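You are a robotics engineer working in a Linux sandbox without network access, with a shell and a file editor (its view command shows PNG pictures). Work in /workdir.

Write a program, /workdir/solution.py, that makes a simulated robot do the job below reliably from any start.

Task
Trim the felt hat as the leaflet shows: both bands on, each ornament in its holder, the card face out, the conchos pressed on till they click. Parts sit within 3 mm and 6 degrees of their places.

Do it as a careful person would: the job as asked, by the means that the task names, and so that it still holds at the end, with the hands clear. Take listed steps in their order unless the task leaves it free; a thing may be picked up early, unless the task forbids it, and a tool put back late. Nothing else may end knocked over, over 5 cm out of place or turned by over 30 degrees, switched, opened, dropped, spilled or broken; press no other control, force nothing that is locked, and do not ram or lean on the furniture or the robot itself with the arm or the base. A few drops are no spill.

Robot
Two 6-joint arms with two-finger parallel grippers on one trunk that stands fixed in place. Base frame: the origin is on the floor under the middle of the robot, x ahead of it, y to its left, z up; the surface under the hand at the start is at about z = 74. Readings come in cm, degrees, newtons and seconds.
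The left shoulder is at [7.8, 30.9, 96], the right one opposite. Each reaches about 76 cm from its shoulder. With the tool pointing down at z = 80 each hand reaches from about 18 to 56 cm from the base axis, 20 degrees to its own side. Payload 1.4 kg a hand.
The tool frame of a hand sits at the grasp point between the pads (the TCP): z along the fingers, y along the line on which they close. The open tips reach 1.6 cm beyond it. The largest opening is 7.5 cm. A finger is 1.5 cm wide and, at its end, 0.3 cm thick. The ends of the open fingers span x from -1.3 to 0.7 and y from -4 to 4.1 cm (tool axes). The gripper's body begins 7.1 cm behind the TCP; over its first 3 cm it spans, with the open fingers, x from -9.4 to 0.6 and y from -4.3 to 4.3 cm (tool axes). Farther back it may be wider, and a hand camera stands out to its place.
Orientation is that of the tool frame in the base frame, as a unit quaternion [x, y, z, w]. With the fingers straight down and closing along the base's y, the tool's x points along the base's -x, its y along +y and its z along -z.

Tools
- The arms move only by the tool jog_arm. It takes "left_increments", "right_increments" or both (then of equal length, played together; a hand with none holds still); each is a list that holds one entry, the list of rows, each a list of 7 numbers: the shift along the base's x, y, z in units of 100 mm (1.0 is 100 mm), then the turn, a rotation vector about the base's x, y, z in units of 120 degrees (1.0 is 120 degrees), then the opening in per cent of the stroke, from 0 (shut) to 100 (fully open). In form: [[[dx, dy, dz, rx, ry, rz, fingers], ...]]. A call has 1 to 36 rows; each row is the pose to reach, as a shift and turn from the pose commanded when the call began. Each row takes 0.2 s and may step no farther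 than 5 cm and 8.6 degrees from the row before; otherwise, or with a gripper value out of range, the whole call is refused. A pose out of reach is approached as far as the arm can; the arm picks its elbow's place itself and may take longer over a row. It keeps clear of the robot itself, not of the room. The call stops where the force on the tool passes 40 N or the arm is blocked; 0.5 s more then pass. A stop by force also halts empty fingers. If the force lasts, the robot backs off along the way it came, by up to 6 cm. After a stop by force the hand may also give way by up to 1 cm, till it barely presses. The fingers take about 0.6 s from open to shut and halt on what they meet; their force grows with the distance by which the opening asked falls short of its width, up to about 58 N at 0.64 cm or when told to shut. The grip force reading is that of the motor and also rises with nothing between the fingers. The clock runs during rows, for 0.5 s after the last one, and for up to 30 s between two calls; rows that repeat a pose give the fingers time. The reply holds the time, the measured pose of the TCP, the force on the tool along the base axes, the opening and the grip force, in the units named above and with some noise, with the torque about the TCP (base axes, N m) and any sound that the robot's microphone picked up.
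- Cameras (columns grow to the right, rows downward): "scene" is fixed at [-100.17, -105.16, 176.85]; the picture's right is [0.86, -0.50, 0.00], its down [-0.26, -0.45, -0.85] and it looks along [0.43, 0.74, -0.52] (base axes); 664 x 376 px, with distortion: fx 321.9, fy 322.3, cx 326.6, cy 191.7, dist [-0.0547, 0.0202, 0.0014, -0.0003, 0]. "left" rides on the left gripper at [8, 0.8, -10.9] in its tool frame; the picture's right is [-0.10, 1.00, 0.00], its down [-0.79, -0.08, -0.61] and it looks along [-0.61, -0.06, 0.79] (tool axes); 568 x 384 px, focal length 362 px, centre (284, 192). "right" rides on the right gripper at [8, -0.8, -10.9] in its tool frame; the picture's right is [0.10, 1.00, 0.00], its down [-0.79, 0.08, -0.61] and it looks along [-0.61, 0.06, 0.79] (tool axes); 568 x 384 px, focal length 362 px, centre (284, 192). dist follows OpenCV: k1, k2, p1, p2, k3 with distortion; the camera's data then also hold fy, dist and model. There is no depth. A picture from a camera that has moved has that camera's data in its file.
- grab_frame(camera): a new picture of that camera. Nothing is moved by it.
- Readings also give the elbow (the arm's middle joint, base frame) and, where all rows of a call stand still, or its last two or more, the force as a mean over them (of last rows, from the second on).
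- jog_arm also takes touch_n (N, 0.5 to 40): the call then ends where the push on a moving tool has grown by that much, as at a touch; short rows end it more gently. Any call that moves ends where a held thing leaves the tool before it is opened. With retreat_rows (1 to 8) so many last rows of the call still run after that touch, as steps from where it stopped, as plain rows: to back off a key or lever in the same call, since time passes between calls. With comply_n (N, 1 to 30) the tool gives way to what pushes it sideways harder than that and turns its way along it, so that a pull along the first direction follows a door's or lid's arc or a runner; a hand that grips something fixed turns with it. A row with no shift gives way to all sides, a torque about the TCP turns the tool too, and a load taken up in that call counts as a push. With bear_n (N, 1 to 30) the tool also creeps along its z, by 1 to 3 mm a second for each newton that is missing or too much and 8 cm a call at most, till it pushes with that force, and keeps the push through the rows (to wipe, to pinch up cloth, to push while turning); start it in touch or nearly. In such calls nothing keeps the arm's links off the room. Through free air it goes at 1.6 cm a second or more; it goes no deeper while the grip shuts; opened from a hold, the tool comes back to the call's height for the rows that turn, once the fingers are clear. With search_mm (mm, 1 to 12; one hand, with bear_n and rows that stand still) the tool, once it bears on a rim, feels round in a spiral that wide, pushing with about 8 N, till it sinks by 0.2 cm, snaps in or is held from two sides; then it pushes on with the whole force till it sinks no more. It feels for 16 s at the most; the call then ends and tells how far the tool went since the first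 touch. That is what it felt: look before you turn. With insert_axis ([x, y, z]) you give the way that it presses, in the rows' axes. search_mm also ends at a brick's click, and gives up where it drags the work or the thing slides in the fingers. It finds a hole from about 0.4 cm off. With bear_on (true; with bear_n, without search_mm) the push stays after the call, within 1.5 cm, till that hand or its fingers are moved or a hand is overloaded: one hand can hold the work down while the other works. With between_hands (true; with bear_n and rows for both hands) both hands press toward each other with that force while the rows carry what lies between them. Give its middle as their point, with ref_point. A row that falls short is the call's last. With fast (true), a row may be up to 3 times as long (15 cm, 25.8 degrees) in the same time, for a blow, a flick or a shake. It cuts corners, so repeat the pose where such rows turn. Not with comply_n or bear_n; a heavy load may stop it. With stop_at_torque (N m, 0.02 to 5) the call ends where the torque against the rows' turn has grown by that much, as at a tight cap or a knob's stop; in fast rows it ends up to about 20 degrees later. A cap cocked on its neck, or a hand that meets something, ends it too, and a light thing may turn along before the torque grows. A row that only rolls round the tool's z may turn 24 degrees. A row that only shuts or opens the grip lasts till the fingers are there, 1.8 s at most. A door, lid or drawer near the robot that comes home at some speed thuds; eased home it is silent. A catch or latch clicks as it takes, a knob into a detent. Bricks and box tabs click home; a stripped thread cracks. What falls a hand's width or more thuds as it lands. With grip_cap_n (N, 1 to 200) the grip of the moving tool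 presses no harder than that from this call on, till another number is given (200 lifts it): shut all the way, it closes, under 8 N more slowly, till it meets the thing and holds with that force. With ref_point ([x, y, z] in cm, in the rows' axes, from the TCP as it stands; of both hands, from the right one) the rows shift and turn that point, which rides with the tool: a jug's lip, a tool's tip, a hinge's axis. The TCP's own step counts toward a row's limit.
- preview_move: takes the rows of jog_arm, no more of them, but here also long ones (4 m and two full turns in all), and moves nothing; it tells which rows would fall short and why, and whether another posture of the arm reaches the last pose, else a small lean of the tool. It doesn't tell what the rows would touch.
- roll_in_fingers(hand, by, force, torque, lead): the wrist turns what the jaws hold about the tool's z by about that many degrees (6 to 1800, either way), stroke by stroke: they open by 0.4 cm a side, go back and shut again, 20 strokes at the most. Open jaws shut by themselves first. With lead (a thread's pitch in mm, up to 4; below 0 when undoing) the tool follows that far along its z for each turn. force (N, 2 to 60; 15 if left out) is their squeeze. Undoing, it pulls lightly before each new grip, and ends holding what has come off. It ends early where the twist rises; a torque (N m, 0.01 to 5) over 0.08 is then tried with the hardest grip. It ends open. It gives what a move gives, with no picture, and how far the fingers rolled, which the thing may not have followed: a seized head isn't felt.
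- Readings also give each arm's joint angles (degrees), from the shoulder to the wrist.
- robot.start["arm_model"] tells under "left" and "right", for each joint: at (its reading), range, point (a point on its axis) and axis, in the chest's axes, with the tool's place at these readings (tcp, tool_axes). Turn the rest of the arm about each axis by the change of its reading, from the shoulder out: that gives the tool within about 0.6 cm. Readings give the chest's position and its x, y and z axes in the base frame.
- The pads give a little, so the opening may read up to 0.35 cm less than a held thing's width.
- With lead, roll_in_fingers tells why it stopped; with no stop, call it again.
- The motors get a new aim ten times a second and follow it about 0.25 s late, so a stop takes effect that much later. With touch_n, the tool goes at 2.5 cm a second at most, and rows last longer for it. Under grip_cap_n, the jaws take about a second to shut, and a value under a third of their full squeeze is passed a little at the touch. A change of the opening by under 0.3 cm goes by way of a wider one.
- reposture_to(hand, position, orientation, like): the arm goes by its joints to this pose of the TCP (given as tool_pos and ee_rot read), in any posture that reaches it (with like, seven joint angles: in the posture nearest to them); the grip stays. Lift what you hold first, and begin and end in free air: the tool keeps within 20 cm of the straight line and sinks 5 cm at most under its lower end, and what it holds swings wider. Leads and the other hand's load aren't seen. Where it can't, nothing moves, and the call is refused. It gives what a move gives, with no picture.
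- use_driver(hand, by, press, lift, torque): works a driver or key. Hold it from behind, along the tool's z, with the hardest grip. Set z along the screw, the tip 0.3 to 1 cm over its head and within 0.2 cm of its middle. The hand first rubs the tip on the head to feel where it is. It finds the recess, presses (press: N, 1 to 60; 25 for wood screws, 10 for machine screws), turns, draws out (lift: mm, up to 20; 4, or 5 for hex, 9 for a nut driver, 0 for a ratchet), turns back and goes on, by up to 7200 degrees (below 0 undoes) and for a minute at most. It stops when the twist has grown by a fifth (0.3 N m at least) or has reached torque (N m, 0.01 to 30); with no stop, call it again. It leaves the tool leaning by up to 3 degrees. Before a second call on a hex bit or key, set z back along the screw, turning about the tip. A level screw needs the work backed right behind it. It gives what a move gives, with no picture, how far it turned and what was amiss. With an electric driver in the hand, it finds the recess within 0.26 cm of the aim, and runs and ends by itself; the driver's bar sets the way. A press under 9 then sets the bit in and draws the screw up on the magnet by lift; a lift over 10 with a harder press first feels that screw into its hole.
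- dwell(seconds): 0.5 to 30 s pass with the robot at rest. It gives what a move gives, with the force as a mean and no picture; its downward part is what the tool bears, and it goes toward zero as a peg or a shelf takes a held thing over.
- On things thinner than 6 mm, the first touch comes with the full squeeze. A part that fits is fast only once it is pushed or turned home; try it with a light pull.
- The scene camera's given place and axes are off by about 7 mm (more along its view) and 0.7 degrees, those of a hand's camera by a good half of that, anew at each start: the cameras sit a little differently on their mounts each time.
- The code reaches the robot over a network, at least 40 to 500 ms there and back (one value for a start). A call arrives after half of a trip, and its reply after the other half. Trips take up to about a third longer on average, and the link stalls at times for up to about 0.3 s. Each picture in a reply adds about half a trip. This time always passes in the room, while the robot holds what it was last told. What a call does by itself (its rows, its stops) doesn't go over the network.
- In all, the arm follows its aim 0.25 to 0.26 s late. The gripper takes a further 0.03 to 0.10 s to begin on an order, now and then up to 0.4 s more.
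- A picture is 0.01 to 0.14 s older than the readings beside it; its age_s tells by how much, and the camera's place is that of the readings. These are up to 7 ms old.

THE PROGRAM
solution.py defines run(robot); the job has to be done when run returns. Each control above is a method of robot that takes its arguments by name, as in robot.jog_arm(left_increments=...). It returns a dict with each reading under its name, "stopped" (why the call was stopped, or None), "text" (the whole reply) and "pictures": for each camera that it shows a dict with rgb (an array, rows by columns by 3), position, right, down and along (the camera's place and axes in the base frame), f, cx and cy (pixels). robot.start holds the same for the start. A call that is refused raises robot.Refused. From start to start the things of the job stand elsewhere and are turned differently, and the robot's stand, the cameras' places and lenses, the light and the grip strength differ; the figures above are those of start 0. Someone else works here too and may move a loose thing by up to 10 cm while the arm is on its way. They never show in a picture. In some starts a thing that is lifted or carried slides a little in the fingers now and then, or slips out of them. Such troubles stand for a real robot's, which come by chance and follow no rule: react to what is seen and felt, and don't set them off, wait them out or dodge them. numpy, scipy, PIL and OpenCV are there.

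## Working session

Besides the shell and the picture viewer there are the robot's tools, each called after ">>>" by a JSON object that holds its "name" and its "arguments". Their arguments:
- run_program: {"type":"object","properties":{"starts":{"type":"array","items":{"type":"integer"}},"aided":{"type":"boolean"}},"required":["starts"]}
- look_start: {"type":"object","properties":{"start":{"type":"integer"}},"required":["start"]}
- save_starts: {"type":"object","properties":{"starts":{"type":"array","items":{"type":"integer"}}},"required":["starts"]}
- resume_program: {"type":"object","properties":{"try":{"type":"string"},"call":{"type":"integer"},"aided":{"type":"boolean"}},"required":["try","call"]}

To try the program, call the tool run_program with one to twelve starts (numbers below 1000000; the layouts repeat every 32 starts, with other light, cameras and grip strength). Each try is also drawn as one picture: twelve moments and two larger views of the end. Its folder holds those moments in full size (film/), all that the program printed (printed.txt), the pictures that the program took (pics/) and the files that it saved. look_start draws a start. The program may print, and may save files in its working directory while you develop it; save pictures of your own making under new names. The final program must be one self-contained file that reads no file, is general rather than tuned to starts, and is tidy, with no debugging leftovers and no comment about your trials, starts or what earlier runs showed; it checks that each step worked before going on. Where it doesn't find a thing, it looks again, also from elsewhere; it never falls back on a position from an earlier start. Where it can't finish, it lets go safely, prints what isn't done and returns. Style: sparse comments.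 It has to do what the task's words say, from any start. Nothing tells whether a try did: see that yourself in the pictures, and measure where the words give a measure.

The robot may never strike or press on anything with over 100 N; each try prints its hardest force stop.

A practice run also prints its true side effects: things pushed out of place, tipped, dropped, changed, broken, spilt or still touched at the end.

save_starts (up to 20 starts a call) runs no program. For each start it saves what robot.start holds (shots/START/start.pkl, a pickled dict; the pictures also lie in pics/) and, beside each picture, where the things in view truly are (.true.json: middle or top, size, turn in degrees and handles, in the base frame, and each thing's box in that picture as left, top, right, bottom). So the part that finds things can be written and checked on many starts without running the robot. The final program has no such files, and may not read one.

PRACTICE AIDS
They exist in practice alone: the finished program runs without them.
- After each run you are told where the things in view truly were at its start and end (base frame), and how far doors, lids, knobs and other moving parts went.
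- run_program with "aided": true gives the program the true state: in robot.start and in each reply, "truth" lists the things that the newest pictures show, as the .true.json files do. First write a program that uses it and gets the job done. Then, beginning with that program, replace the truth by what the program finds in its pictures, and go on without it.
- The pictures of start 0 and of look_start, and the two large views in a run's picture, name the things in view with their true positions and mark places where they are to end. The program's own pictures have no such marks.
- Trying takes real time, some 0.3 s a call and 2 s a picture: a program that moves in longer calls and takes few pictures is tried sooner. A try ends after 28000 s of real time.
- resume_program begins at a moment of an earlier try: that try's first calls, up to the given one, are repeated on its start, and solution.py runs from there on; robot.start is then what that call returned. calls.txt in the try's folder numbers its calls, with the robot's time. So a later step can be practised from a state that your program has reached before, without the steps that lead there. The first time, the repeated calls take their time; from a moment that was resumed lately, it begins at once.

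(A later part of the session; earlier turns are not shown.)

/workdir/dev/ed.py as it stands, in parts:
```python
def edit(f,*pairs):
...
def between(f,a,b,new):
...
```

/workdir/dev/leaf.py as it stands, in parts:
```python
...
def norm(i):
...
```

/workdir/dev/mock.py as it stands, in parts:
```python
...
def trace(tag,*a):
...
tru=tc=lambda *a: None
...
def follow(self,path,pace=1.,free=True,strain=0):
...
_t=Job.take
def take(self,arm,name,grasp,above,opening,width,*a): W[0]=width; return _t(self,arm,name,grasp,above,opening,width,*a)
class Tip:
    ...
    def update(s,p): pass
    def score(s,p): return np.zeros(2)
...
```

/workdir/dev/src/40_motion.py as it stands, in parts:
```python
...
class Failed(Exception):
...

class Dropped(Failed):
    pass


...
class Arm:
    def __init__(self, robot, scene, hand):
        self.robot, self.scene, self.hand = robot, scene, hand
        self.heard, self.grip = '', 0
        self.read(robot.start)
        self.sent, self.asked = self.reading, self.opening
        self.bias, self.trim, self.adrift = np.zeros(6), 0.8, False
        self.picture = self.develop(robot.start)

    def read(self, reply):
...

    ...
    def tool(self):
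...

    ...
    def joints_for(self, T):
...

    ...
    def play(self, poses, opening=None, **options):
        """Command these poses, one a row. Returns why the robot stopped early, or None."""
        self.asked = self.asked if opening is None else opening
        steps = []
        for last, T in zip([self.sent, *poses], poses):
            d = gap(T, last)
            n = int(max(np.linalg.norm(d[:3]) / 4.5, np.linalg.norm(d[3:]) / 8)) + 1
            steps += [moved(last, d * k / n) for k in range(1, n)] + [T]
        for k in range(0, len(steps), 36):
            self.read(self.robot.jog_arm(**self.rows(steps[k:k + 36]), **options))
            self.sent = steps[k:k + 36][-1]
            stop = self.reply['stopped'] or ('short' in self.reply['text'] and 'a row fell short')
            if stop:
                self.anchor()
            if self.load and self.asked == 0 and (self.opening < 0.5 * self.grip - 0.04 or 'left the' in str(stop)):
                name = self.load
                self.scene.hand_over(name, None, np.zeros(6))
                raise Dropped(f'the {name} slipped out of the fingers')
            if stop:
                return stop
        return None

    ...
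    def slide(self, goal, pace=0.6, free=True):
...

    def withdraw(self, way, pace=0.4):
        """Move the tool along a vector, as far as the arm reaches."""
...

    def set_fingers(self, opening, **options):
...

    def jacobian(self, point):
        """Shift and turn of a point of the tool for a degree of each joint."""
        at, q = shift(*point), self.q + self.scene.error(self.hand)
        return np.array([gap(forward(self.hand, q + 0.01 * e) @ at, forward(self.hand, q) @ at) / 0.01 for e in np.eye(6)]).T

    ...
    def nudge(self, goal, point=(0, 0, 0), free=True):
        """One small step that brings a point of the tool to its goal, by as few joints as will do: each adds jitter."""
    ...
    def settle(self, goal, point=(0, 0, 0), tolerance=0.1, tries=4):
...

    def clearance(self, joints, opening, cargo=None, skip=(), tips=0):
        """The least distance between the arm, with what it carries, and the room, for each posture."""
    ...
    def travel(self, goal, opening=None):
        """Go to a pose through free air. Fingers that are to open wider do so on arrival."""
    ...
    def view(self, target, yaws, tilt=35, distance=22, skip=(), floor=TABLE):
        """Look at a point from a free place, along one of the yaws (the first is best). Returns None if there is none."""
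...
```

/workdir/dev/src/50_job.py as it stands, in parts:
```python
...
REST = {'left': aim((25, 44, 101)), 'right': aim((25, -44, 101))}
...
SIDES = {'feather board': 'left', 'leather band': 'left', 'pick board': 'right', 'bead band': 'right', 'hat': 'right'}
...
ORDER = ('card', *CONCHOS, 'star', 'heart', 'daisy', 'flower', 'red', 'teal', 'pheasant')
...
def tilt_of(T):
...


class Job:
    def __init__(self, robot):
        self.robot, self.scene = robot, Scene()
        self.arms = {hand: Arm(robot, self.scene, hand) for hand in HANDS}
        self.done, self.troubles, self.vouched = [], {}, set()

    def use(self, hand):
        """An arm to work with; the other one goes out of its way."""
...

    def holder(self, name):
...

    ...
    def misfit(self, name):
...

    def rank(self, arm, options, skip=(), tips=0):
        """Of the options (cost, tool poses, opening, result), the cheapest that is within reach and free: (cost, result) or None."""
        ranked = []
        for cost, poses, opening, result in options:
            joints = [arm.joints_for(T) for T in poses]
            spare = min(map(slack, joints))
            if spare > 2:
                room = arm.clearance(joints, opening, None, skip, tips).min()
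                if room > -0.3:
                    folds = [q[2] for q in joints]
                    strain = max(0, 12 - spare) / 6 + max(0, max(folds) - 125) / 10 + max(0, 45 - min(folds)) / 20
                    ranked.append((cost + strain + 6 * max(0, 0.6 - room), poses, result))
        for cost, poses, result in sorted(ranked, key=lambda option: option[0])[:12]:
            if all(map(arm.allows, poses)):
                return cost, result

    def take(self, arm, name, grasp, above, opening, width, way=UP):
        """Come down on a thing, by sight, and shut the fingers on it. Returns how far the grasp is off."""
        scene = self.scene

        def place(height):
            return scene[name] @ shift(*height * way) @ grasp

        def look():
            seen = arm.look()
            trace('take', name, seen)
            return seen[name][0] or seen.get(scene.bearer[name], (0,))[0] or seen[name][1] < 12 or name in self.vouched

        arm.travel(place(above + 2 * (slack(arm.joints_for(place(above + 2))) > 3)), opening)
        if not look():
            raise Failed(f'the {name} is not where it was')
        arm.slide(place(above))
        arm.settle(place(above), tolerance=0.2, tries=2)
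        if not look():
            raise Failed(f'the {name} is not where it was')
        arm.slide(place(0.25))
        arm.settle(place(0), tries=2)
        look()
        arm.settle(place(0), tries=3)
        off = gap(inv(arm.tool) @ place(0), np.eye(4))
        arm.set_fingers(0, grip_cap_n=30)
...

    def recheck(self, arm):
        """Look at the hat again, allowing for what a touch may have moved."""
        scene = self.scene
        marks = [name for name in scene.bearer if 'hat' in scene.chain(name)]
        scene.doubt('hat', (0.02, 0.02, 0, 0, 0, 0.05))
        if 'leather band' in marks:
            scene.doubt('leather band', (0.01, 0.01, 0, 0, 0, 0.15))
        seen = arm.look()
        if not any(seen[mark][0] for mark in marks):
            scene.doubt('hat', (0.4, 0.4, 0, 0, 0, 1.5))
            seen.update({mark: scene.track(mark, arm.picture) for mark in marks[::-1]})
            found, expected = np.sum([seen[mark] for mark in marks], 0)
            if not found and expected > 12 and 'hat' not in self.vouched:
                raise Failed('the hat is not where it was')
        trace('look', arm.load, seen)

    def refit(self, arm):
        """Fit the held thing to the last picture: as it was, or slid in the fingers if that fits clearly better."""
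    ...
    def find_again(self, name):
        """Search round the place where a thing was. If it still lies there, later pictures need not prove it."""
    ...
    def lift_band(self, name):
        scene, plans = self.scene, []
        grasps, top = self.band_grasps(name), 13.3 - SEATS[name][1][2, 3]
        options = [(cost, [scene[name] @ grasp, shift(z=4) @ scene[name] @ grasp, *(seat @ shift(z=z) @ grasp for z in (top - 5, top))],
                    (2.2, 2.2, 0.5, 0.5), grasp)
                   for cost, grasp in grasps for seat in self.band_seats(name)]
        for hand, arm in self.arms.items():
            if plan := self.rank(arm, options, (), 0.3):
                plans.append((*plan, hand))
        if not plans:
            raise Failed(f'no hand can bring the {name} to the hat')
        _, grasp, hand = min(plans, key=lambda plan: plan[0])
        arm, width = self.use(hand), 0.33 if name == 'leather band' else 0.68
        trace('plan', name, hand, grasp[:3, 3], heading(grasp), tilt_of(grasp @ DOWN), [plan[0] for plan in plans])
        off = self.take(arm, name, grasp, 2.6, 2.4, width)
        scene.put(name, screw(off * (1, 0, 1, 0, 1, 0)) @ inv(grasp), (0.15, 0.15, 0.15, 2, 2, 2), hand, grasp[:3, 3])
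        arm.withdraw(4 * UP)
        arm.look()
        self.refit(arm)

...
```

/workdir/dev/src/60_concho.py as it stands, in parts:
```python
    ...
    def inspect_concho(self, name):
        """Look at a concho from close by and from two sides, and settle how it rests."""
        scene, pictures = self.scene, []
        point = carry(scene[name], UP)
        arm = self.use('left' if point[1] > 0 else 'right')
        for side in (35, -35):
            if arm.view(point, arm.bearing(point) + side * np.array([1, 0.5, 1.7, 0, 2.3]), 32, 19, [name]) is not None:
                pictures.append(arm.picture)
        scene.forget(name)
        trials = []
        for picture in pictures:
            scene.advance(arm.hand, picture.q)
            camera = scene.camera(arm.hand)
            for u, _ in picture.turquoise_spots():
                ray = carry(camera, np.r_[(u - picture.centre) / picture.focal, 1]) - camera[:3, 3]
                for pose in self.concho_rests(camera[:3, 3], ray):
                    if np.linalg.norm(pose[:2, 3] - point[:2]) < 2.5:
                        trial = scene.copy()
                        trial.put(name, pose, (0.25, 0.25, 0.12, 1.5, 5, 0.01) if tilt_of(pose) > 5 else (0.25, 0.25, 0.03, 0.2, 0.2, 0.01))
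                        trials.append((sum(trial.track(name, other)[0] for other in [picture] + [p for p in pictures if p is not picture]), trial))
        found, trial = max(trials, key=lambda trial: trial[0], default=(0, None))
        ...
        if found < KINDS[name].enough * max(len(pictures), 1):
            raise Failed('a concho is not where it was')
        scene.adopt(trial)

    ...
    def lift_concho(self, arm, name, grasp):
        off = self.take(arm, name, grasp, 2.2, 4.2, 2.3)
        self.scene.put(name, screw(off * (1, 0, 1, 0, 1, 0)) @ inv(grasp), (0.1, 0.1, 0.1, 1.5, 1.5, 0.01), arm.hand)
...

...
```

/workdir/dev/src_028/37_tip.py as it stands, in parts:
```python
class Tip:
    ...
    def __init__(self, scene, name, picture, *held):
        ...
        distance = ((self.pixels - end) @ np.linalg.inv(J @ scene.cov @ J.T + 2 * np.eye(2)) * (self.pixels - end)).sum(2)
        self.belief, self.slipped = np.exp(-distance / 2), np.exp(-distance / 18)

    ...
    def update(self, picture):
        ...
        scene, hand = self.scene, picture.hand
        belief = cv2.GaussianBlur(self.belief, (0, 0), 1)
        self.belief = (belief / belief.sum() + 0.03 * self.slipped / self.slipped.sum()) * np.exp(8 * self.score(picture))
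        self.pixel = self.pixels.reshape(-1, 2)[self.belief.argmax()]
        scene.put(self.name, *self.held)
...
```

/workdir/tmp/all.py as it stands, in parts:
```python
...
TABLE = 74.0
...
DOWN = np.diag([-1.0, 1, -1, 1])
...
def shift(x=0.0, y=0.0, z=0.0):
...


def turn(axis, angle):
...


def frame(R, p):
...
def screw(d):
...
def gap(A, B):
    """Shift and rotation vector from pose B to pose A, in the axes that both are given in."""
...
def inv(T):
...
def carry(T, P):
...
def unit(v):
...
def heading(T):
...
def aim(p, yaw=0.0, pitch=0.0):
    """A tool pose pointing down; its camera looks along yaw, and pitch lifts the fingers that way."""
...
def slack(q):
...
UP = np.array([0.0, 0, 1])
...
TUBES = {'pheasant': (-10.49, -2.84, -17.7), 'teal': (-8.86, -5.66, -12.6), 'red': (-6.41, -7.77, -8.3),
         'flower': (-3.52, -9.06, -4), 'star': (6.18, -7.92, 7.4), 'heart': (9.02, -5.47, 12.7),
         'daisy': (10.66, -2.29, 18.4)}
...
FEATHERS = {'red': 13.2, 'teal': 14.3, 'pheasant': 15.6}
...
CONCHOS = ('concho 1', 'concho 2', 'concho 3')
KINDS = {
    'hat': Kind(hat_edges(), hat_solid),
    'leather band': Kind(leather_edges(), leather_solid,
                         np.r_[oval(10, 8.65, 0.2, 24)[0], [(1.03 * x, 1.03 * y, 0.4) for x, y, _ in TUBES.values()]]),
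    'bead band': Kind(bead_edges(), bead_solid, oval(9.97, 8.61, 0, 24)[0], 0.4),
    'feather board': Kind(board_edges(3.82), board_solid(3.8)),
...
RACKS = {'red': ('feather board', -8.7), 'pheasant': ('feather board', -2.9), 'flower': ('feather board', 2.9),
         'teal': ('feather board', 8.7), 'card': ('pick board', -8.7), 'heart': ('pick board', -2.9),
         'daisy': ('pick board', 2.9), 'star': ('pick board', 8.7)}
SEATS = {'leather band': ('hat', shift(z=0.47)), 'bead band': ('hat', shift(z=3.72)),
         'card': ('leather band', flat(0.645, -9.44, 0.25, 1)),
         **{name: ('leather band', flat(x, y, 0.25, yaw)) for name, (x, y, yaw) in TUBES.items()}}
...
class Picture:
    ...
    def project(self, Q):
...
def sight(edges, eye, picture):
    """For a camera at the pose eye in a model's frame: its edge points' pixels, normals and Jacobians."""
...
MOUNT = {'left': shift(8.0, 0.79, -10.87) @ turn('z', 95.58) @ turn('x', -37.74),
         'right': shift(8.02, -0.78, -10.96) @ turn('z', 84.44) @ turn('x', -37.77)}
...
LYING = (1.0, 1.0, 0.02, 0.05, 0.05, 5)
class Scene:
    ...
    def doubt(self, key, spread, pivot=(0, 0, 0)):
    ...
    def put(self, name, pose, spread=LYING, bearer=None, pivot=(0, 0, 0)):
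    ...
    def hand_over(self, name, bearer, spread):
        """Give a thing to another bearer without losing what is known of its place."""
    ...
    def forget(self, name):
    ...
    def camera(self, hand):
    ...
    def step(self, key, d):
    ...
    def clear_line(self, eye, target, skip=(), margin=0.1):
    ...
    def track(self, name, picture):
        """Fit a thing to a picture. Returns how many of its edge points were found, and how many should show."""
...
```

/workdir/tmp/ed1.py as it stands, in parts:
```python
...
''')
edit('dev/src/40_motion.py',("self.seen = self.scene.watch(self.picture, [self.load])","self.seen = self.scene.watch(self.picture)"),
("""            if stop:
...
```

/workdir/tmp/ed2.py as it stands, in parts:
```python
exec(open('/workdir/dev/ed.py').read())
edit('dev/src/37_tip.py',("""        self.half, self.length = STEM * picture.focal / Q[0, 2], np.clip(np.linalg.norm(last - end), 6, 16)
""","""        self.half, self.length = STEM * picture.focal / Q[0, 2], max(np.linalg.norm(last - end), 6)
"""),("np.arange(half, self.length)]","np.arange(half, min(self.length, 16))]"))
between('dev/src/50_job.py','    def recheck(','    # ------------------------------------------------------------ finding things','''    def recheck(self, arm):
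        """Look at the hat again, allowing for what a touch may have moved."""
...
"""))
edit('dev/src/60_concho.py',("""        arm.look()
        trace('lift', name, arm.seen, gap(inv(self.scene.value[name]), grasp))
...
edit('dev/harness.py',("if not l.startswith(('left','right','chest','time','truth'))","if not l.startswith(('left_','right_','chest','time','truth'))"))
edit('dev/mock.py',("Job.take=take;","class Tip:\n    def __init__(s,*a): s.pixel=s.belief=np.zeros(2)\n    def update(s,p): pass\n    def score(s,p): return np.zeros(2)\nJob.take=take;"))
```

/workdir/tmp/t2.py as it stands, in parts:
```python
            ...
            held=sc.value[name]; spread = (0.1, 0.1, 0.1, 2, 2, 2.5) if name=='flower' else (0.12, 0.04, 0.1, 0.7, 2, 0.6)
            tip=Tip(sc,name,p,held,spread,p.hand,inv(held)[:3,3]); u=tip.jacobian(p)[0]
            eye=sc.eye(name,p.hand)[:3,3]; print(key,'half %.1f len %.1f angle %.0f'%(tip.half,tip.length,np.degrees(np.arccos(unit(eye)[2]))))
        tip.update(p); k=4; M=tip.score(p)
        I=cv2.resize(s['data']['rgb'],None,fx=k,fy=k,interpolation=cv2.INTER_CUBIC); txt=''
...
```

```bash
cd /workdir; export OMP_NUM_THREADS=1; cat > dev/src/55_ornament.py <<'E'

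    # ------------------------------------------------------------ the card, the picks, the feathers and the flower

    def ornament_grasps(self, name):
        """Grasps as (cost, tool pose, width, way out): on the faces, or on the edges of a feather that stands far off."""
        kind = KINDS[name]
        if name == 'flower':
            return [(abs(pitch) / 40, aim((0, 0, 10.5), yaw, pitch), 2, 2.3 * UP) for yaw in range(0, 181, 30) for pitch in range(-20, 41, 10)]
        best, downs = 28 * (name == 'card'), (1.5, 3.5, 5.5) if name in FEATHERS else (0.8,)
        faces = [(abs(pitch - best) / 40 + k / 3, aim((0, 0, kind.length - down), yaw, pitch), 2 * kind.depth, (down + 1.8) * UP)
                 for k, down in enumerate(downs) for yaw in (0, 180) for pitch in range(-20, 41, 5)]
        edges = [(2.5, aim((0, 0, kind.length - down), 90, pitch), 2.3, np.array([0, -3.0, 0])) for down in (6.3, 4.5) for pitch in (15, 22, 30)]
        return faces + edges * (name in FEATHERS)

    def plan_ornament(self, arm, name):
        """A grasp with which the camera sees both the foot and its holder. A stem may go in twisted, and be turned afterwards."""
        scene, seat, options = self.scene, self.seat(name), []
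        for cost, grasp, width, out in self.ornament_grasps(name):
            eye = grasp @ MOUNT[arm.hand]
            slant = np.degrees(np.arccos(unit(eye[:3, 3])[2]))
            if arm.picture.project(inv(eye)[:3, 3])[1] < 22:
                continue
            cost += (max(0, 19 - slant) / 4 + max(0, slant - 30) / 8) * (name in TUBES)
            for twist in (0, 20, -20, 40, -40, 60, -60) if name in TUBES else (0,):
                there = seat @ turn('z', twist)
                mouth = carry(seat, (0, 0, 2.6 if name in TUBES else 1.6))
                if scene.clear_line(carry(there, eye[:3, 3] + 2.5 * UP), mouth, list(SEATS), 0.3):
                    places = [scene[name] @ shift(*d) for d in (0 * UP, 4 * UP, out)]
                    places += [there @ shift(z=z) for z in (0, 2.5, 5.2)] + [seat, seat @ shift(*out)]
                    options.append((cost + abs(twist) / 30, [T @ grasp for T in places], width + 0.7, (grasp, width, out, twist)))
        return self.rank(arm, options, [name])

    def sight_ornament(self, arm, name, bearer, pose, spread):
        """Whether an ornament stands at this place, as seen from the front or else from the sides."""
        scene, kind = self.scene, KINDS[name]
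        for side in (0, 30, -30):
            scene.put(name, pose, spread, bearer, 2 * UP)
            yaws = heading(scene[bearer]) + 90 + side + np.array([0, 20, -20, 40, -40])
            seen = arm.view(carry(scene[name], 0.6 * kind.length * UP), yaws, 54, 23, [name])
            trace('sight', name, seen, self.misfit(name))
            if seen and seen[name][0]:
                return True
            if seen and seen[bearer][1] > 15 and not seen[bearer][0] and bearer not in self.vouched:
                raise Moved(bearer)
        return False

    def lift_ornament(self, arm, name):
        scene, (board, x) = self.scene, RACKS[name]
        stuck = scene.bearer[name] == 'leather band' and name == 'card'
        if not (stuck and self.sight_ornament(arm, name, 'leather band', SEATS[name][1] @ shift(z=0.7), (0.7, 0.1, 0.5, 3, 20, 3))):
            taken = scene.bearer[name] != board
            if not self.sight_ornament(arm, name, board, shift(x, 11.78, 0.8), (0.1, 0.1, 0.02, 2.5, 2.5, 4)) and taken:
                scene.forget(name)
                raise Lost(f'the {name} has fallen')
        plan = self.plan_ornament(arm, name)
        if not plan:
            raise Failed(f'the {arm.hand} hand cannot bring the {name} to its holder')
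        grasp, width, self.out, self.twist = plan[1]
        trace('plan', name, plan[0], heading(grasp), tilt_of(grasp @ DOWN), grasp[2, 3], self.twist)
        off = self.take(arm, name, grasp, self.out, width + 2.2, width)
        aside = scene[scene.bearer[name]][:3, :3] @ (-0.25 * scene.value[name][0, 3], -4.5, 0)
        spread = (0.1, 0.1, 0.1, 2, 2, 2.5) if width > 1 else (0.12, 0.04, 0.1, 0.7, 2, 0.6)
        slip = screw(off * ((1, 0, 1, 0, 1, 1) if width > 1 else (1, 0, 1, 0, 1, 0)))
        held = slip @ inv(grasp), spread, arm.hand, grasp[:3, 3]
        scene.put(name, *held)
        arm.withdraw(4.2 * scene[name][:3, 2])
        arm.withdraw(aside, 0.6)
        arm.look()
        if name == 'card':
            scene.track(name, arm.picture)
        else:
            self.tip = Tip(scene, name, arm.picture, *held)
            trace('tip', name, self.tip.pixel, self.tip.score(arm.picture).ravel()[self.tip.belief.argmax()])

    def fit_ornament(self, name):
        scene, arm = self.scene, self.use(SIDES[RACKS[name][0]])
        if not arm.load:
            self.lift_ornament(arm, name)
        (self.pocket if name == 'card' else self.thread)(arm, name)
        trace('release', name, self.misfit(name))
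        arm.set_fingers(arm.grip + 0.9)
        scene.put(name, SEATS[name][1], LYING, 'leather band')
        arm.withdraw(scene[name][:3, :3] @ (self.out + 1.2 * unit(self.out)))
        if not self.sight_ornament(arm, name, 'leather band', SEATS[name][1], (0.12, 0.12, 0.15, 3, 3, 4)) or tilt_of(scene[name]) > 11:
            raise Failed(f'the {name} is not seated')

    def sight_line(self, arm):
        """The way from the held thing's foot to the camera, for each cm of height, in the thing's frame."""
        eye = (inv(self.scene.value[arm.load]) @ MOUNT[arm.hand])[:3, 3]
        return eye / eye[2]

    def thread(self, arm, name):
        """Lead a stem along the line of sight into its tube. If it lands on the rim, learn the rim's height and try again."""
        scene, mouth, fault = self.scene, 2.55, 0

        def tip():
            return carry(inv(self.seat(name)) @ scene[name], fault * self.sight_line(arm)) - mouth * UP

        def astray():
            return np.linalg.norm(tip()[:2]) > 0.45

        def goal(z, peck=(0, 0), twist=self.twist):
            held, lean = scene.value[name] @ shift(*fault * self.sight_line(arm)), self.sight_line(arm) * (1, 1, 0)
            aside = peck[0] * unit(lean) + peck[1] * np.cross(unit(lean), UP) + lean * min(z, 1) * (z > -0.3)
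            return self.seat(name) @ turn('z', twist) @ shift(*aside + (0, 0, mouth + z)) @ inv(held), held[:3, 3]

        def sink(depth, peck=(0, 0)):
            """Push down in steps for as long as the stem follows."""
            stalls = 0
            while (before := tip()[2]) > depth and stalls < 2 and not (before > -0.5 and astray()):
                arm.nudge(*goal(max(min(before, 0) - 0.6 - 0.3 * stalls, 0.05 - mouth), peck), free=False)
                stalls += tip()[2] > before - 0.15
            return tip()[2] <= depth

        outward = scene['leather band'][:3, :3] @ unit(SEATS[name][1][:3, 3] * (1, 1, 0))
        for k, peck in enumerate(((0, 0), (0, 0), (0.15, 0), (-0.1, 0), (0, 0), (0, 0.13), (0, -0.13), (0.28, 0), (-0.25, 0))):
            if k % 4 == 0:
                for move, z, distance in ((arm.slide if k else arm.travel, 2.6, 1.6), (arm.slide, 1.4, 1.2)):
                    move(shift(*distance * outward) @ goal(z)[0])
                    self.recheck(arm)
                    self.tip.update(arm.picture)
                    trace('tip', name, self.tip.pixel, self.tip.score(arm.picture).ravel()[self.tip.belief.argmax()])
                arm.slide(goal(1.0)[0])
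            arm.settle(*goal(0.55, peck), 0.12, 3)
            self.recheck(arm)
            arm.settle(*goal(0.35, peck), 0.07, 3)
            arm.nudge(*goal(-0.2, peck), free=False)
            entered = sink(-0.85, np.multiply(peck, 0.5))
            trace('peck', name, peck, fault, tip())
            if entered:
                self.recheck(arm)
                trace('in', name, tip())
                if not astray() and (sink(0.4 - mouth) or tip()[2] < 0.75 - mouth):
                    break
            elif abs(tip()[2]) < 0.6:
                fault = np.clip(fault - 0.6 * tip()[2], -0.45, 0.45)
            arm.withdraw(max(0.7 - tip()[2], 0.5) * UP)
        else:
            raise Failed(f'the {name} does not go into its holder')
        if self.twist:
            for twist in np.linspace(self.twist, 0, abs(self.twist) // 10 + 1)[1:]:
                arm.follow([arm.joints_for(goal(0.25 - mouth, twist=twist)[0])], free=False)
            self.recheck(arm)
            arm.nudge(*goal(0.15 - mouth, twist=0), free=False)

    def pocket(self, arm, name):
        """Dip one corner of the card into the pocket, slide it to the end wall, and right the card as it sinks."""
        scene, mouth, back_wall = self.scene, 1.54, 0.65
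        side = np.sign(self.sight_line(arm)[0])

        def corners():
            """The near and the far corner, from the place where the end wall meets the mouth."""
            P = carry(inv(self.seat(name)) @ scene[name], [(-1.9 * side, 0, 0), (1.9 * side, 0, 0)])
            return P * (side, 1, 1) + (1.99, 0, -mouth)

        def goal(x, y, z, tilt=12):
            corner = scene.value[name] @ shift(-1.9 * side)
            return self.seat(name) @ shift(side * (x - 1.99), y, mouth + z) @ turn('y', -side * tilt) @ inv(corner), corner[:3, 3]

        def correct(axis, by):
            """A touch tells what the picture cannot: how far off the card is along the line of sight."""
            way = self.sight_line(arm) + (1.9 * side / 12, 0, 0)
            scene.value[name] = scene.value[name] @ shift(*way * np.clip(by / abs(way[axis]), -0.45, 0.45))

        arm.travel(goal(1.2, -0.5, 2.4)[0])
        self.recheck(arm)
        if name in self.troubles:
            self.refit(arm)
        arm.settle(*goal(0.8, -0.5, 1.1), 0.15, 3)
        self.recheck(arm)
        for back in (0.1, 0.15, 0, 0.28, 0.1, -0.1, 0.2):
            arm.settle(*goal(0.8, -0.35, 0.4), 0.12, 3)
            self.recheck(arm)
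            arm.settle(*goal(0.7, back, 0.25), 0.07, 3)
            for z in (-0.3, -0.65, -0.9):
                if corners()[0, 2] > -0.42:
                    arm.nudge(*goal(0.6, back, z), free=False)
            trace('dip', name, corners())
            if corners()[0, 2] < -0.3:
                for x in (0.05, -0.35):
                    arm.nudge(*goal(x, 0, -0.45, 9), free=False)
                    self.recheck(arm)
                    trace('slid', name, corners())
                    if corners()[0, 0] > x + 0.25:
                        break
                correct(0, -0.7 * corners()[0, 0])
                for z, tilt in ((-0.8, 7), (-1.05, 4), (-1.35, 0)):
                    if corners()[1, 2] > -0.55:
                        arm.nudge(*goal(0, 0, z, tilt), free=False)
                        trace('sink', name, corners())
                if corners()[1, 2] < -0.5:
                    break
            else:
                correct(2, 0.8 * (back_wall * (corners()[0, 2] > 0.15) - corners()[0, 2]))
            arm.nudge(*goal(0.4, 0, 0.45), free=False)
        else:
            raise Failed('the card does not go into its pocket')
        self.recheck(arm)
        for _ in range(3):
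            if corners()[:, 2].max() > 0.35 - mouth:
                arm.nudge(*goal(0.09, 0, 0.05 - mouth, 0), free=False)
        if corners()[:, 2].max() > 0.7 - mouth:
            raise Failed('the card sticks in its pocket')
        for _ in range(3):
            # The seated card is a handle by which to turn the band square on the hat.
            askew = heading(scene.value['leather band'])
            if abs(askew) > 1.5:
                T, point = goal(0.09, 0, 0.2 - mouth, 0)
                arm.nudge(scene['hat'] @ turn('z', -askew - 0.5 * np.sign(askew)) @ inv(scene['hat']) @ T, point, False)
                for band in ('leather band', 'bead band'):
                    scene.doubt(band, (0.03, 0.03, 0, 0, 0, 0.5 * abs(askew)))
                self.recheck(arm)
                trace('square', askew, heading(scene.value['leather band']), tru('leather band'), tru('hat'))
E
cat > dev/src/80_run.py <<'E'

    # ------------------------------------------------------------ the steps in their order

    def back_off(self):
        """Raise both hands out of whatever they are in."""
        for arm in self.arms.values():
            if arm.asked == 0 and not arm.load:
                arm.set_fingers(2)
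            if arm.tool[2, 3] < 92:
                arm.withdraw(5 * UP)

    def put_back(self, arm):
        """Set the held thing down where it was taken from."""
        name = arm.load
        arm.travel(shift(z=4.2) @ arm.origin)
        arm.look()
        arm.slide(arm.origin, 0.3, False)
        arm.set_fingers(arm.grip + 1)
        self.scene.hand_over(name, None, LYING)
        arm.withdraw(6 * UP)

    def recover(self, failure):
        self.back_off()
        if isinstance(failure, (Moved, Dropped)):
            if failure.name in CONCHOS:
                self.scene.put(failure.name, shift(*self.scene[failure.name][:2, 3], TABLE))
            elif failure.name not in RACKS:
                self.find_again('hat' if failure.name in self.done else failure.name)

    def attempt(self, name, step, *arguments):
        """Try a step several times. If it does not work, leave the hands empty."""
        self.vouched, failure = set(), None
        for _ in range(5):
            try:
                if failure:
                    self.recover(failure)
                step(*arguments)
                self.done.append(name)
                trace('DONE', name)
                return True
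            except Failed as trouble:
                failure = self.troubles[name] = trouble
                trace('FAILED', name, failure)
                if isinstance(failure, Lost):
                    break
        self.back_off()
        if self.holder(name):
            self.put_back(self.holder(name))
        return False

    def trim(self):
        if (self.attempt('survey', self.survey) and self.attempt('hat', self.turn_hat)
                and all(self.attempt(name, self.fit_band, name) for name in ('leather band', 'bead band'))):
            for name in ORDER + CONCHOS:
                if name not in self.done:
                    self.attempt(name, self.fit_concho if name in CONCHOS else self.fit_ornament, name)
        for hand, arm in self.arms.items():
            arm.travel(REST[hand])


def run(robot):
    job = Job(robot)
    try:
        job.trim()
    except (Failed, robot.Refused) as failure:
        print(f'Stopped: {failure}')
    for name in ('leather band', 'bead band', *ORDER):
        if name not in job.done:
            print(f'Not done: {name}. {job.troubles.get(name, "")}')
E
cat > tmp/e.py <<'E'
exec(open('/workdir/dev/ed.py').read())
edit('dev/src/40_motion.py',
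('''class Dropped(Failed):
    pass
''','''class Lost(Failed):
    pass


class Moved(Failed):
    def __init__(self, name):
        super().__init__(f'the {name} is not where it was')
        self.name = name


class Dropped(Failed):
    def __init__(self, name):
        super().__init__(f'the {name} slipped out of the fingers')
        self.name = name
'''),
("raise Dropped(f'the {name} slipped out of the fingers')","raise Dropped(name)"),
("        self.heard, self.grip = '', 0\n","        self.heard, self.grip, self.origin = '', 0, None\n"))
between('dev/src/50_job.py',"    def rank(self","    def recheck(self",'''    def rank(self, arm, options, skip=(), tips=0):
        """Of the options (cost, tool poses, opening, result), the cheapest that is within reach and free: (cost, result) or None."""
        reachable, ranked = [], []
        for cost, poses, opening, result in options:
            joints = list(itertools.takewhile(lambda q: slack(q) > 2, map(arm.joints_for, poses)))
            if len(joints) == len(poses):
                spare, folds = min(map(slack, joints)), [q[2] for q in joints]
                strain = max(0, 12 - spare) / 6 + max(0, max(folds) - 125) / 10 + max(0, 45 - min(folds)) / 20
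                reachable.append((cost + strain, joints, poses, opening, result))
        for cost, joints, poses, opening, result in sorted(reachable, key=lambda option: option[0]):
            if sum(option[0] < cost for option in ranked) >= 12:
                break
            room = arm.clearance(joints, opening, None, skip, tips).min()
            if room > -0.3:
                ranked.append((cost + 6 * max(0, 0.6 - room), poses, result))
        for cost, poses, result in sorted(ranked, key=lambda option: option[0])[:12]:
            if all(map(arm.allows, poses)):
                return cost, result

    def take(self, arm, name, grasp, out, opening, width):
        """Close in on a thing against the way out, by sight, and shut the fingers on it. Returns how far the grasp is off."""
        scene = self.scene

        def place(distance):
            return scene[name] @ shift(*distance * unit(out)) @ grasp

        def look():
            seen, mark = arm.look(), scene.bearer[name] or name
            trace('take', name, seen)
            if not (seen[name][0] or seen[mark][0] or seen[mark][1] < 12 or mark in self.vouched):
                raise Moved(mark)

        clear = np.linalg.norm(out)
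        arm.travel(place(clear + 2 * (slack(arm.joints_for(place(clear + 2))) > 3)), opening)
        look()
        arm.slide(place(clear))
        arm.settle(place(clear), tolerance=0.2, tries=2)
        look()
        arm.slide(place(0.25))
        arm.settle(place(0), tries=2)
        arm.look()
        arm.settle(place(0), tries=3)
        off, arm.origin = gap(inv(arm.tool) @ place(0), np.eye(4)), arm.tool
        arm.set_fingers(0, grip_cap_n=30)
        arm.set_fingers(0, grip_cap_n=200)
        arm.grip = arm.opening
        trace('grip', name, arm.grip, off)
        if abs(arm.grip - width) > 0.1 + 0.15 * width:
            arm.set_fingers(opening)
            arm.slide(place(clear))
            raise Moved(name)
        return off

''')
edit('dev/src/50_job.py',
("raise Failed('the hat is not where it was')","raise Moved('hat')"),
("self.take(arm, name, grasp, 2.6, 2.4, width)","self.take(arm, name, grasp, 2.6 * UP, 2.4, width)"),
("        self.done, self.troubles, self.vouched = [], {}, set()\n","        self.done, self.troubles, self.vouched = [], {}, set()\n        self.tip = self.out = self.twist = None\n"))
edit('dev/src/60_concho.py',("self.take(arm, name, grasp, 2.2, 4.2, 2.3)","self.take(arm, name, grasp, 2.2 * UP, 4.2, 2.3)"),
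("""                raise Failed('a concho is not where it was')
        arm.settle(place(0.5)""","""                raise Moved(name)
        arm.settle(place(0.5)"""))
between('dev/src/37_tip.py',"        self.belief, self.slipped =","    def jacobian",'''        self.static, self.belief, self.pixel = 0, np.exp(-distance / 2), end
        self.slipped = np.exp(-distance / 18) * (self.GRID[..., 0] < max(self.length - 6, 4))
        self.update(picture)
        elsewhere = np.linalg.norm(self.pixels - self.pixel, axis=2) > 5
        self.static = elsewhere * np.maximum(cv2.dilate(self.score(picture), np.ones((5, 5))) - 0.5, 0)

''')
edit('dev/src/37_tip.py',
('''        belief = cv2.GaussianBlur(self.belief, (0, 0), 1)
        self.belief = (belief / belief.sum() + 0.03 * self.slipped / self.slipped.sum()) * np.exp(8 * self.score(picture))
''','''        if not scene.clear_line(scene.camera(hand)[:3, 3], scene[self.name][:3, 3], margin=-0.02):
            return
        belief = cv2.GaussianBlur(self.belief, (0, 0), 1)
        self.belief = (belief / belief.sum() + 0.01 * self.slipped / self.slipped.sum()) * np.exp(8 * (self.score(picture) - self.static))
'''))
edit('tmp/t2.py',("        tip.update(p); k=4","        else: tip.update(p)\n        k=4"),("u=tip.jacobian(p)[0]","u=tip.pixel"))
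edit('dev/mock.py',("def take(self,arm,name,grasp,above,opening,width,*a): W[0]=width; return _t(self,arm,name,grasp,above,opening,width,*a)","def take(self,arm,name,grasp,above,opening,width): W[0]=width; return _t(self,arm,name,grasp,above,opening,width)"))
E
python3 tmp/e.py; cat dev/full.py; timeout 550 python3 dev/mock.py "[0,1,9,25]" v
```

```text
def run(robot): dev_main(robot,lambda r: Job(r).trim())
0 3 conchos
    stroke right 90.0 -5.0 [ 38.7 -17.4]
    stroke right -5.0 -90.0 [ 38.7 -17.4]
    plan leather band right [9.6 1.  2.9] -82.5 7.8 [np.float64(1.440049725673743), 0.0]
    plan bead band right [9.4 2.8 0.9] -69.4 5.0 [np.float64(0.757970175608078)]
    plan card 4.6 -0.0 5.0 5.2 0
    fetch concho 1 1.8 left 0.0
    relay concho 1 1.1 left [26.   4.  74.9]
    fetch concho 2 3.1 left 38.0
    relay concho 2 0.0 left [26.   4.  74.9]
    fetch concho 3 2.5 left 30.0
    relay concho 3 0.0 left [26.   4.  74.9]
    plan star 3.7 180.0 15.0 7.0 0
    plan heart 0.4 180.0 0.0 6.6 0
    plan daisy 0.9 180.0 5.0 6.9 20
    plan flower 5.9 -30.0 0.0 10.5 0
    plan red 0.7 180.0 15.0 11.7 0
    plan teal 3.4 180.0 15.0 10.8 0
    plan pheasant 1.4 180.0 10.0 12.1 0
    clock 959 cpu 36
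1 3 conchos
    plan leather band left [-7.4  5.4  3. ] -140.0 32.5 [0.9, np.float64(1.020971173670763)]
    plan bead band right [ 9.5 -2.6  0.9] -110.6 5.0 [np.float64(0.7690367491697362)]
    plan card 2.9 -0.0 30.0 5.2 0
    plan drag concho 1 left [np.float64(7.150423756247901)] [2.5 4.3 0. ] 40.0
    fetch concho 1 4.0 left 30.0
    relay concho 1 0.8 left [26. -8. 74.]
      [('fit_concho', 1965), ('take_concho', 1891), ('drag_concho', 1856)] {'hand': 'right', 'q': array([ 39.01,  33.93, 110.13,  43.8 ,   6.28, -38.58]), 'e': array([  2.63,  37.26, 101.72,  40.9 ,  10.04, -90.64]), 'p': array([25.93, -8.  , 78.65]), 'g': array([ 44.31, -21.  ,  79.45]), 'room': array([3.  , 1.38])}
    FAILED concho 2 a concho is out of reach
      [('fit_concho', 1965), ('take_concho', 1891), ('drag_concho', 1856)] {'hand': 'right', 'q': array([ 39.01,  33.93, 110.13,  43.8 ,   6.28, -38.58]), 'e': array([  2.63,  37.26, 101.72,  40.9 ,  10.04, -90.64]), 'p': array([25.93, -8.  , 78.65]), 'g': array([ 44.31, -21.  ,  79.45]), 'room': array([3.  , 1.38])}
    FAILED concho 2 a concho is out of reach
      [('fit_concho', 1965), ('take_concho', 1891), ('drag_concho', 1856)] {'hand': 'right', 'q': array([ 39.01,  33.93, 110.13,  43.8 ,   6.28, -38.58]), 'e': array([  2.63,  37.26, 101.72,  40.9 ,  10.04, -90.64]), 'p': array([25.93, -8.  , 78.65]), 'g': array([ 44.31, -21.  ,  79.45]), 'room': array([3.  , 1.38])}
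    FAILED concho 2 a concho is out of reach
      [('fit_concho', 1965), ('take_concho', 1891), ('drag_concho', 1856)] {'hand': 'right', 'q': array([ 39.01,  33.93, 110.13,  43.8 ,   6.28, -38.58]), 'e': array([  2.63,  37.26, 101.72,  40.9 ,  10.04, -90.64]), 'p': array([25.93, -8.  , 78.65]), 'g': array([ 44.31, -21.  ,  79.45]), 'room': array([3.  , 1.38])}
    FAILED concho 2 a concho is out of reach
      [('fit_concho', 1965), ('take_concho', 1891), ('drag_concho', 1856)] {'hand': 'right', 'q': array([ 39.01,  33.93, 110.13,  43.8 ,   6.28, -38.58]), 'e': array([  2.63,  37.26, 101.72,  40.9 ,  10.04, -90.64]), 'p': array([25.93, -8.  , 78.65]), 'g': array([ 44.31, -21.  ,  79.45]), 'room': array([3.  , 1.38])}
    FAILED concho 2 a concho is out of reach
      [('fit_concho', 1965), ('take_concho', 1891), ('drag_concho', 1856)] {'hand': 'right', 'q': array([ 39.01,  33.93, 110.13,  43.8 ,   6.28, -38.58]), 'e': array([  2.63,  37.26, 101.72,  40.9 ,  10.04, -90.64]), 'p': array([25.93, -8.  , 78.65]), 'g': array([ 44.31, -21.  ,  79.45]), 'room': array([3.  , 1.38])}
    FAILED concho 3 a concho is out of reach
      [('fit_concho', 1965), ('take_concho', 1891), ('drag_concho', 1856)] {'hand': 'right', 'q': array([ 39.01,  33.93, 110.13,  43.8 ,   6.28, -38.58]), 'e': array([  2.63,  37.26, 101.72,  40.9 ,  10.04, -90.64]), 'p': array([25.93, -8.  , 78.65]), 'g': array([ 44.31, -21.  ,  79.45]), 'room': array([3.  , 1.38])}
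    FAILED concho 3 a concho is out of reach
      [('fit_concho', 1965), ('take_concho', 1891), ('drag_concho', 1856)] {'hand': 'right', 'q': array([ 39.01,  33.93, 110.13,  43.8 ,   6.28, -38.58]), 'e': array([  2.63,  37.26, 101.72,  40.9 ,  10.04, -90.64]), 'p': array([25.93, -8.  , 78.65]), 'g': array([ 44.31, -21.  ,  79.45]), 'room': array([3.  , 1.38])}
    FAILED concho 3 a concho is out of reach
      [('fit_concho', 1965), ('take_concho', 1891), ('drag_concho', 1856)] {'hand': 'right', 'q': array([ 39.01,  33.93, 110.13,  43.8 ,   6.28, -38.58]), 'e': array([  2.63,  37.26, 101.72,  40.9 ,  10.04, -90.64]), 'p': array([25.93, -8.  , 78.65]), 'g': array([ 44.31, -21.  ,  79.45]), 'room': array([3.  , 1.38])}
    FAILED concho 3 a concho is out of reach
      [('fit_concho', 1965), ('take_concho', 1891), ('drag_concho', 1856)] {'hand': 'right', 'q': array([ 39.01,  33.93, 110.13,  43.8 ,   6.28, -38.58]), 'e': array([  2.63,  37.26, 101.72,  40.9 ,  10.04, -90.64]), 'p': array([25.93, -8.  , 78.65]), 'g': array([ 44.31, -21.  ,  79.45]), 'room': array([3.  , 1.38])}
    FAILED concho 3 a concho is out of reach
    plan star 1.7 180.0 10.0 7.0 0
    plan heart 0.0 180.0 0.0 6.6 0
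    plan daisy 0.8 180.0 5.0 6.9 20
    plan flower 0.6 -120.0 10.0 10.5 0
    plan red 6.8 180.0 5.0 9.7 0
    plan teal 2.8 -0.0 5.0 10.8 0
      [('fit_ornament', 1572), ('lift_ornament', 1551)] {'hand': 'left', 'q': array([-49.54,  24.8 ,  90.89,  46.01,  21.57,  48.03]), 'e': array([-5.24, 18.89, 98.3 , 34.81,  0.11,  0.21]), 'p': array([35.93, -0.36, 90.98]), 'g': array([48.3 , 26.14, 91.84]), 'room': array([3.77, 5.52])}
    FAILED pheasant the left hand cannot bring the pheasant to its holder
      [('fit_ornament', 1572), ('lift_ornament', 1551)] {'hand': 'left', 'q': array([-5.24, 17.37, 88.84, 45.79,  0.11,  0.21]), 'e': array([-5.24, 18.89, 98.3 , 34.81,  0.11,  0.21]), 'p': array([48.3 , 26.14, 96.84]), 'g': array([48.3 , 26.14, 91.84]), 'room': array([11.91,  5.52])}
    FAILED pheasant the left hand cannot bring the pheasant to its holder
      [('fit_ornament', 1572), ('lift_ornament', 1551)] {'hand': 'left', 'q': array([-5.24, 17.37, 88.84, 45.79,  0.11,  0.21]), 'e': array([-5.24, 18.89, 98.3 , 34.81,  0.11,  0.21]), 'p': array([48.3 , 26.14, 96.84]), 'g': array([48.3 , 26.14, 91.84]), 'room': array([11.91,  5.52])}
    FAILED pheasant the left hand cannot bring the pheasant to its holder
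      [('fit_ornament', 1572), ('lift_ornament', 1551)] {'hand': 'left', 'q': array([-5.24, 17.37, 88.84, 45.79,  0.11,  0.21]), 'e': array([-5.24, 18.89, 98.3 , 34.81,  0.11,  0.21]), 'p': array([48.3 , 26.14, 96.84]), 'g': array([48.3 , 26.14, 91.84]), 'room': array([11.91,  5.52])}
    FAILED pheasant the left hand cannot bring the pheasant to its holder
      [('fit_ornament', 1572), ('lift_ornament', 1551)] {'hand': 'left', 'q': array([-5.24, 17.37, 88.84, 45.79,  0.11,  0.21]), 'e': array([-5.24, 18.89, 98.3 , 34.81,  0.11,  0.21]), 'p': array([48.3 , 26.14, 96.84]), 'g': array([48.3 , 26.14, 91.84]), 'room': array([11.91,  5.52])}
    FAILED pheasant the left hand cannot bring the pheasant to its holder
    plan drag concho 2 left [np.float64(7.832259680122531)] [-14.   0.   0.] 55.0
    fetch concho 2 2.4 left 30.0
    relay concho 2 0.0 left [26. -8. 74.]
    plan drag concho 3 left [np.float64(3.1000000000000005)] [-9.5  5.5  0. ] 40.0
    fetch concho 3 1.8 left 20.0
    relay concho 3 0.6 left [26.  4. 74.]
    clock 953 cpu 114
9 3 conchos
    plan leather band right [8.4 4.2 3. ] -54.0 20.8 [np.float64(2.2131654639286453), np.float64(1.427026083077641)]
    plan bead band right [9.4 2.8 0.9] -69.4 5.0 [np.float64(0.75797017560809)]
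    plan card 3.7 -0.0 15.0 5.2 0
    fetch concho 1 0.0 left 0.0
    relay concho 1 0.9 left [26.  4. 74.]
    fetch concho 2 0.0 left 0.0
    relay concho 2 0.0 left [26.  4. 74.]
    plan drag concho 3 right [np.float64(4.897494478898626), np.float64(4.098013930485994)] [5.7 5.7 0. ] 30.0
    fetch concho 3 0.7 right 0.0
    plan star 0.4 180.0 0.0 7.0 0
    plan heart 0.0 180.0 0.0 6.6 0
    plan daisy 0.1 180.0 5.0 6.9 0
    plan flower 0.0 -60.0 0.0 10.5 0
    plan red 0.1 180.0 5.0 11.7 0
    plan teal 0.1 180.0 5.0 12.8 0
    plan pheasant 0.2 180.0 5.0 14.1 0
    clock 860 cpu 45
25 3 conchos
    plan leather band right [9.6 0.9 3. ] -80.9 20.8 [np.float64(1.631588209333275), np.float64(0.8084392099218789)]
    plan bead band right [9.4 2.8 0.9] -69.4 5.0 [np.float64(0.757970175608078)]
    plan card 3.6 -0.0 15.0 5.2 0
    fetch concho 1 0.8 right 10.0
      [('fit_concho', 1965), ('take_concho', 1891), ('drag_concho', 1856)] {'hand': 'right', 'q': array([ 37.81,  39.46, 100.21,  48.31,   6.11, -37.39]), 'e': array([ -4.9 ,  35.19, 105.38,  40.29,  10.  , -85.02]), 'p': array([28.93, -6.6 , 78.65]), 'g': array([ 43.16, -25.95,  79.45]), 'room': array([1.31, 1.38])}
    FAILED concho 2 a concho is out of reach
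      [('fit_concho', 1965), ('take_concho', 1891), ('drag_concho', 1856)] {'hand': 'right', 'q': array([ 37.81,  39.46, 100.21,  48.31,   6.11, -37.39]), 'e': array([ -4.9 ,  35.19, 105.38,  40.29,  10.  , -85.02]), 'p': array([28.93, -6.6 , 78.65]), 'g': array([ 43.16, -25.95,  79.45]), 'room': array([1.31, 1.38])}
    FAILED concho 2 a concho is out of reach
      [('fit_concho', 1965), ('take_concho', 1891), ('drag_concho', 1856)] {'hand': 'right', 'q': array([ 37.81,  39.46, 100.21,  48.31,   6.11, -37.39]), 'e': array([ -4.9 ,  35.19, 105.38,  40.29,  10.  , -85.02]), 'p': array([28.93, -6.6 , 78.65]), 'g': array([ 43.16, -25.95,  79.45]), 'room': array([1.31, 1.38])}
    FAILED concho 2 a concho is out of reach
      [('fit_concho', 1965), ('take_concho', 1891), ('drag_concho', 1856)] {'hand': 'right', 'q': array([ 37.81,  39.46, 100.21,  48.31,   6.11, -37.39]), 'e': array([ -4.9 ,  35.19, 105.38,  40.29,  10.  , -85.02]), 'p': array([28.93, -6.6 , 78.65]), 'g': array([ 43.16, -25.95,  79.45]), 'room': array([1.31, 1.38])}
    FAILED concho 2 a concho is out of reach
      [('fit_concho', 1965), ('take_concho', 1891), ('drag_concho', 1856)] {'hand': 'right', 'q': array([ 37.81,  39.46, 100.21,  48.31,   6.11, -37.39]), 'e': array([ -4.9 ,  35.19, 105.38,  40.29,  10.  , -85.02]), 'p': array([28.93, -6.6 , 78.65]), 'g': array([ 43.16, -25.95,  79.45]), 'room': array([1.31, 1.38])}
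    FAILED concho 2 a concho is out of reach
    fetch concho 3 0.0 right 0.0
    plan star 6.6 -0.0 10.0 7.0 0
    plan heart 2.0 180.0 5.0 6.6 0
    plan daisy 5.4 180.0 20.0 6.9 20
      [('fit_ornament', 1572), ('lift_ornament', 1551)] {'hand': 'left', 'q': array([ 24.81,   6.3 ,  94.75,  79.13,   0.71, -24.12]), 'e': array([-19.59,  21.98, 100.39,  30.89,   8.61,  16.54]), 'p': array([28.76, 42.73, 99.44]), 'g': array([46.77, 16.82, 89.08]), 'room': array([10.  ,  4.84])}
    FAILED flower the left hand cannot bring the flower to its holder
      [('fit_ornament', 1572), ('lift_ornament', 1551)] {'hand': 'left', 'q': array([-19.59,  19.47,  92.16,  41.62,   8.61,  16.54]), 'e': array([-19.59,  21.98, 100.39,  30.89,   8.61,  16.54]), 'p': array([46.77, 16.82, 94.08]), 'g': array([46.77, 16.82, 89.08]), 'room': array([6.09, 4.84])}
    FAILED flower the left hand cannot bring the flower to its holder
      [('fit_ornament', 1572), ('lift_ornament', 1551)] {'hand': 'left', 'q': array([-19.59,  19.47,  92.16,  41.62,   8.61,  16.54]), 'e': array([-19.59,  21.98, 100.39,  30.89,   8.61,  16.54]), 'p': array([46.77, 16.82, 94.08]), 'g': array([46.77, 16.82, 89.08]), 'room': array([6.09, 4.84])}
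    FAILED flower the left hand cannot bring the flower to its holder
      [('fit_ornament', 1572), ('lift_ornament', 1551)] {'hand': 'left', 'q': array([-19.59,  19.47,  92.16,  41.62,   8.61,  16.54]), 'e': array([-19.59,  21.98, 100.39,  30.89,   8.61,  16.54]), 'p': array([46.77, 16.82, 94.08]), 'g': array([46.77, 16.82, 89.08]), 'room': array([6.09, 4.84])}
    FAILED flower the left hand cannot bring the flower to its holder
      [('fit_ornament', 1572), ('lift_ornament', 1551)] {'hand': 'left', 'q': array([-19.59,  19.47,  92.16,  41.62,   8.61,  16.54]), 'e': array([-19.59,  21.98, 100.39,  30.89,   8.61,  16.54]), 'p': array([46.77, 16.82, 94.08]), 'g': array([46.77, 16.82, 89.08]), 'room': array([6.09, 4.84])}
    FAILED flower the left hand cannot bring the flower to its holder
    plan red 1.6 180.0 15.0 9.7 0
    plan teal 2.5 -0.0 5.0 10.8 0
    plan pheasant 2.9 -0.0 10.0 12.1 0
    plan drag concho 2 left [np.float64(3.5)] [-7.8  7.8  0. ] 48.0
    fetch concho 2 2.4 left 30.0
    relay concho 2 0.0 left [26. -8. 74.]
    clock 803 cpu 57
```

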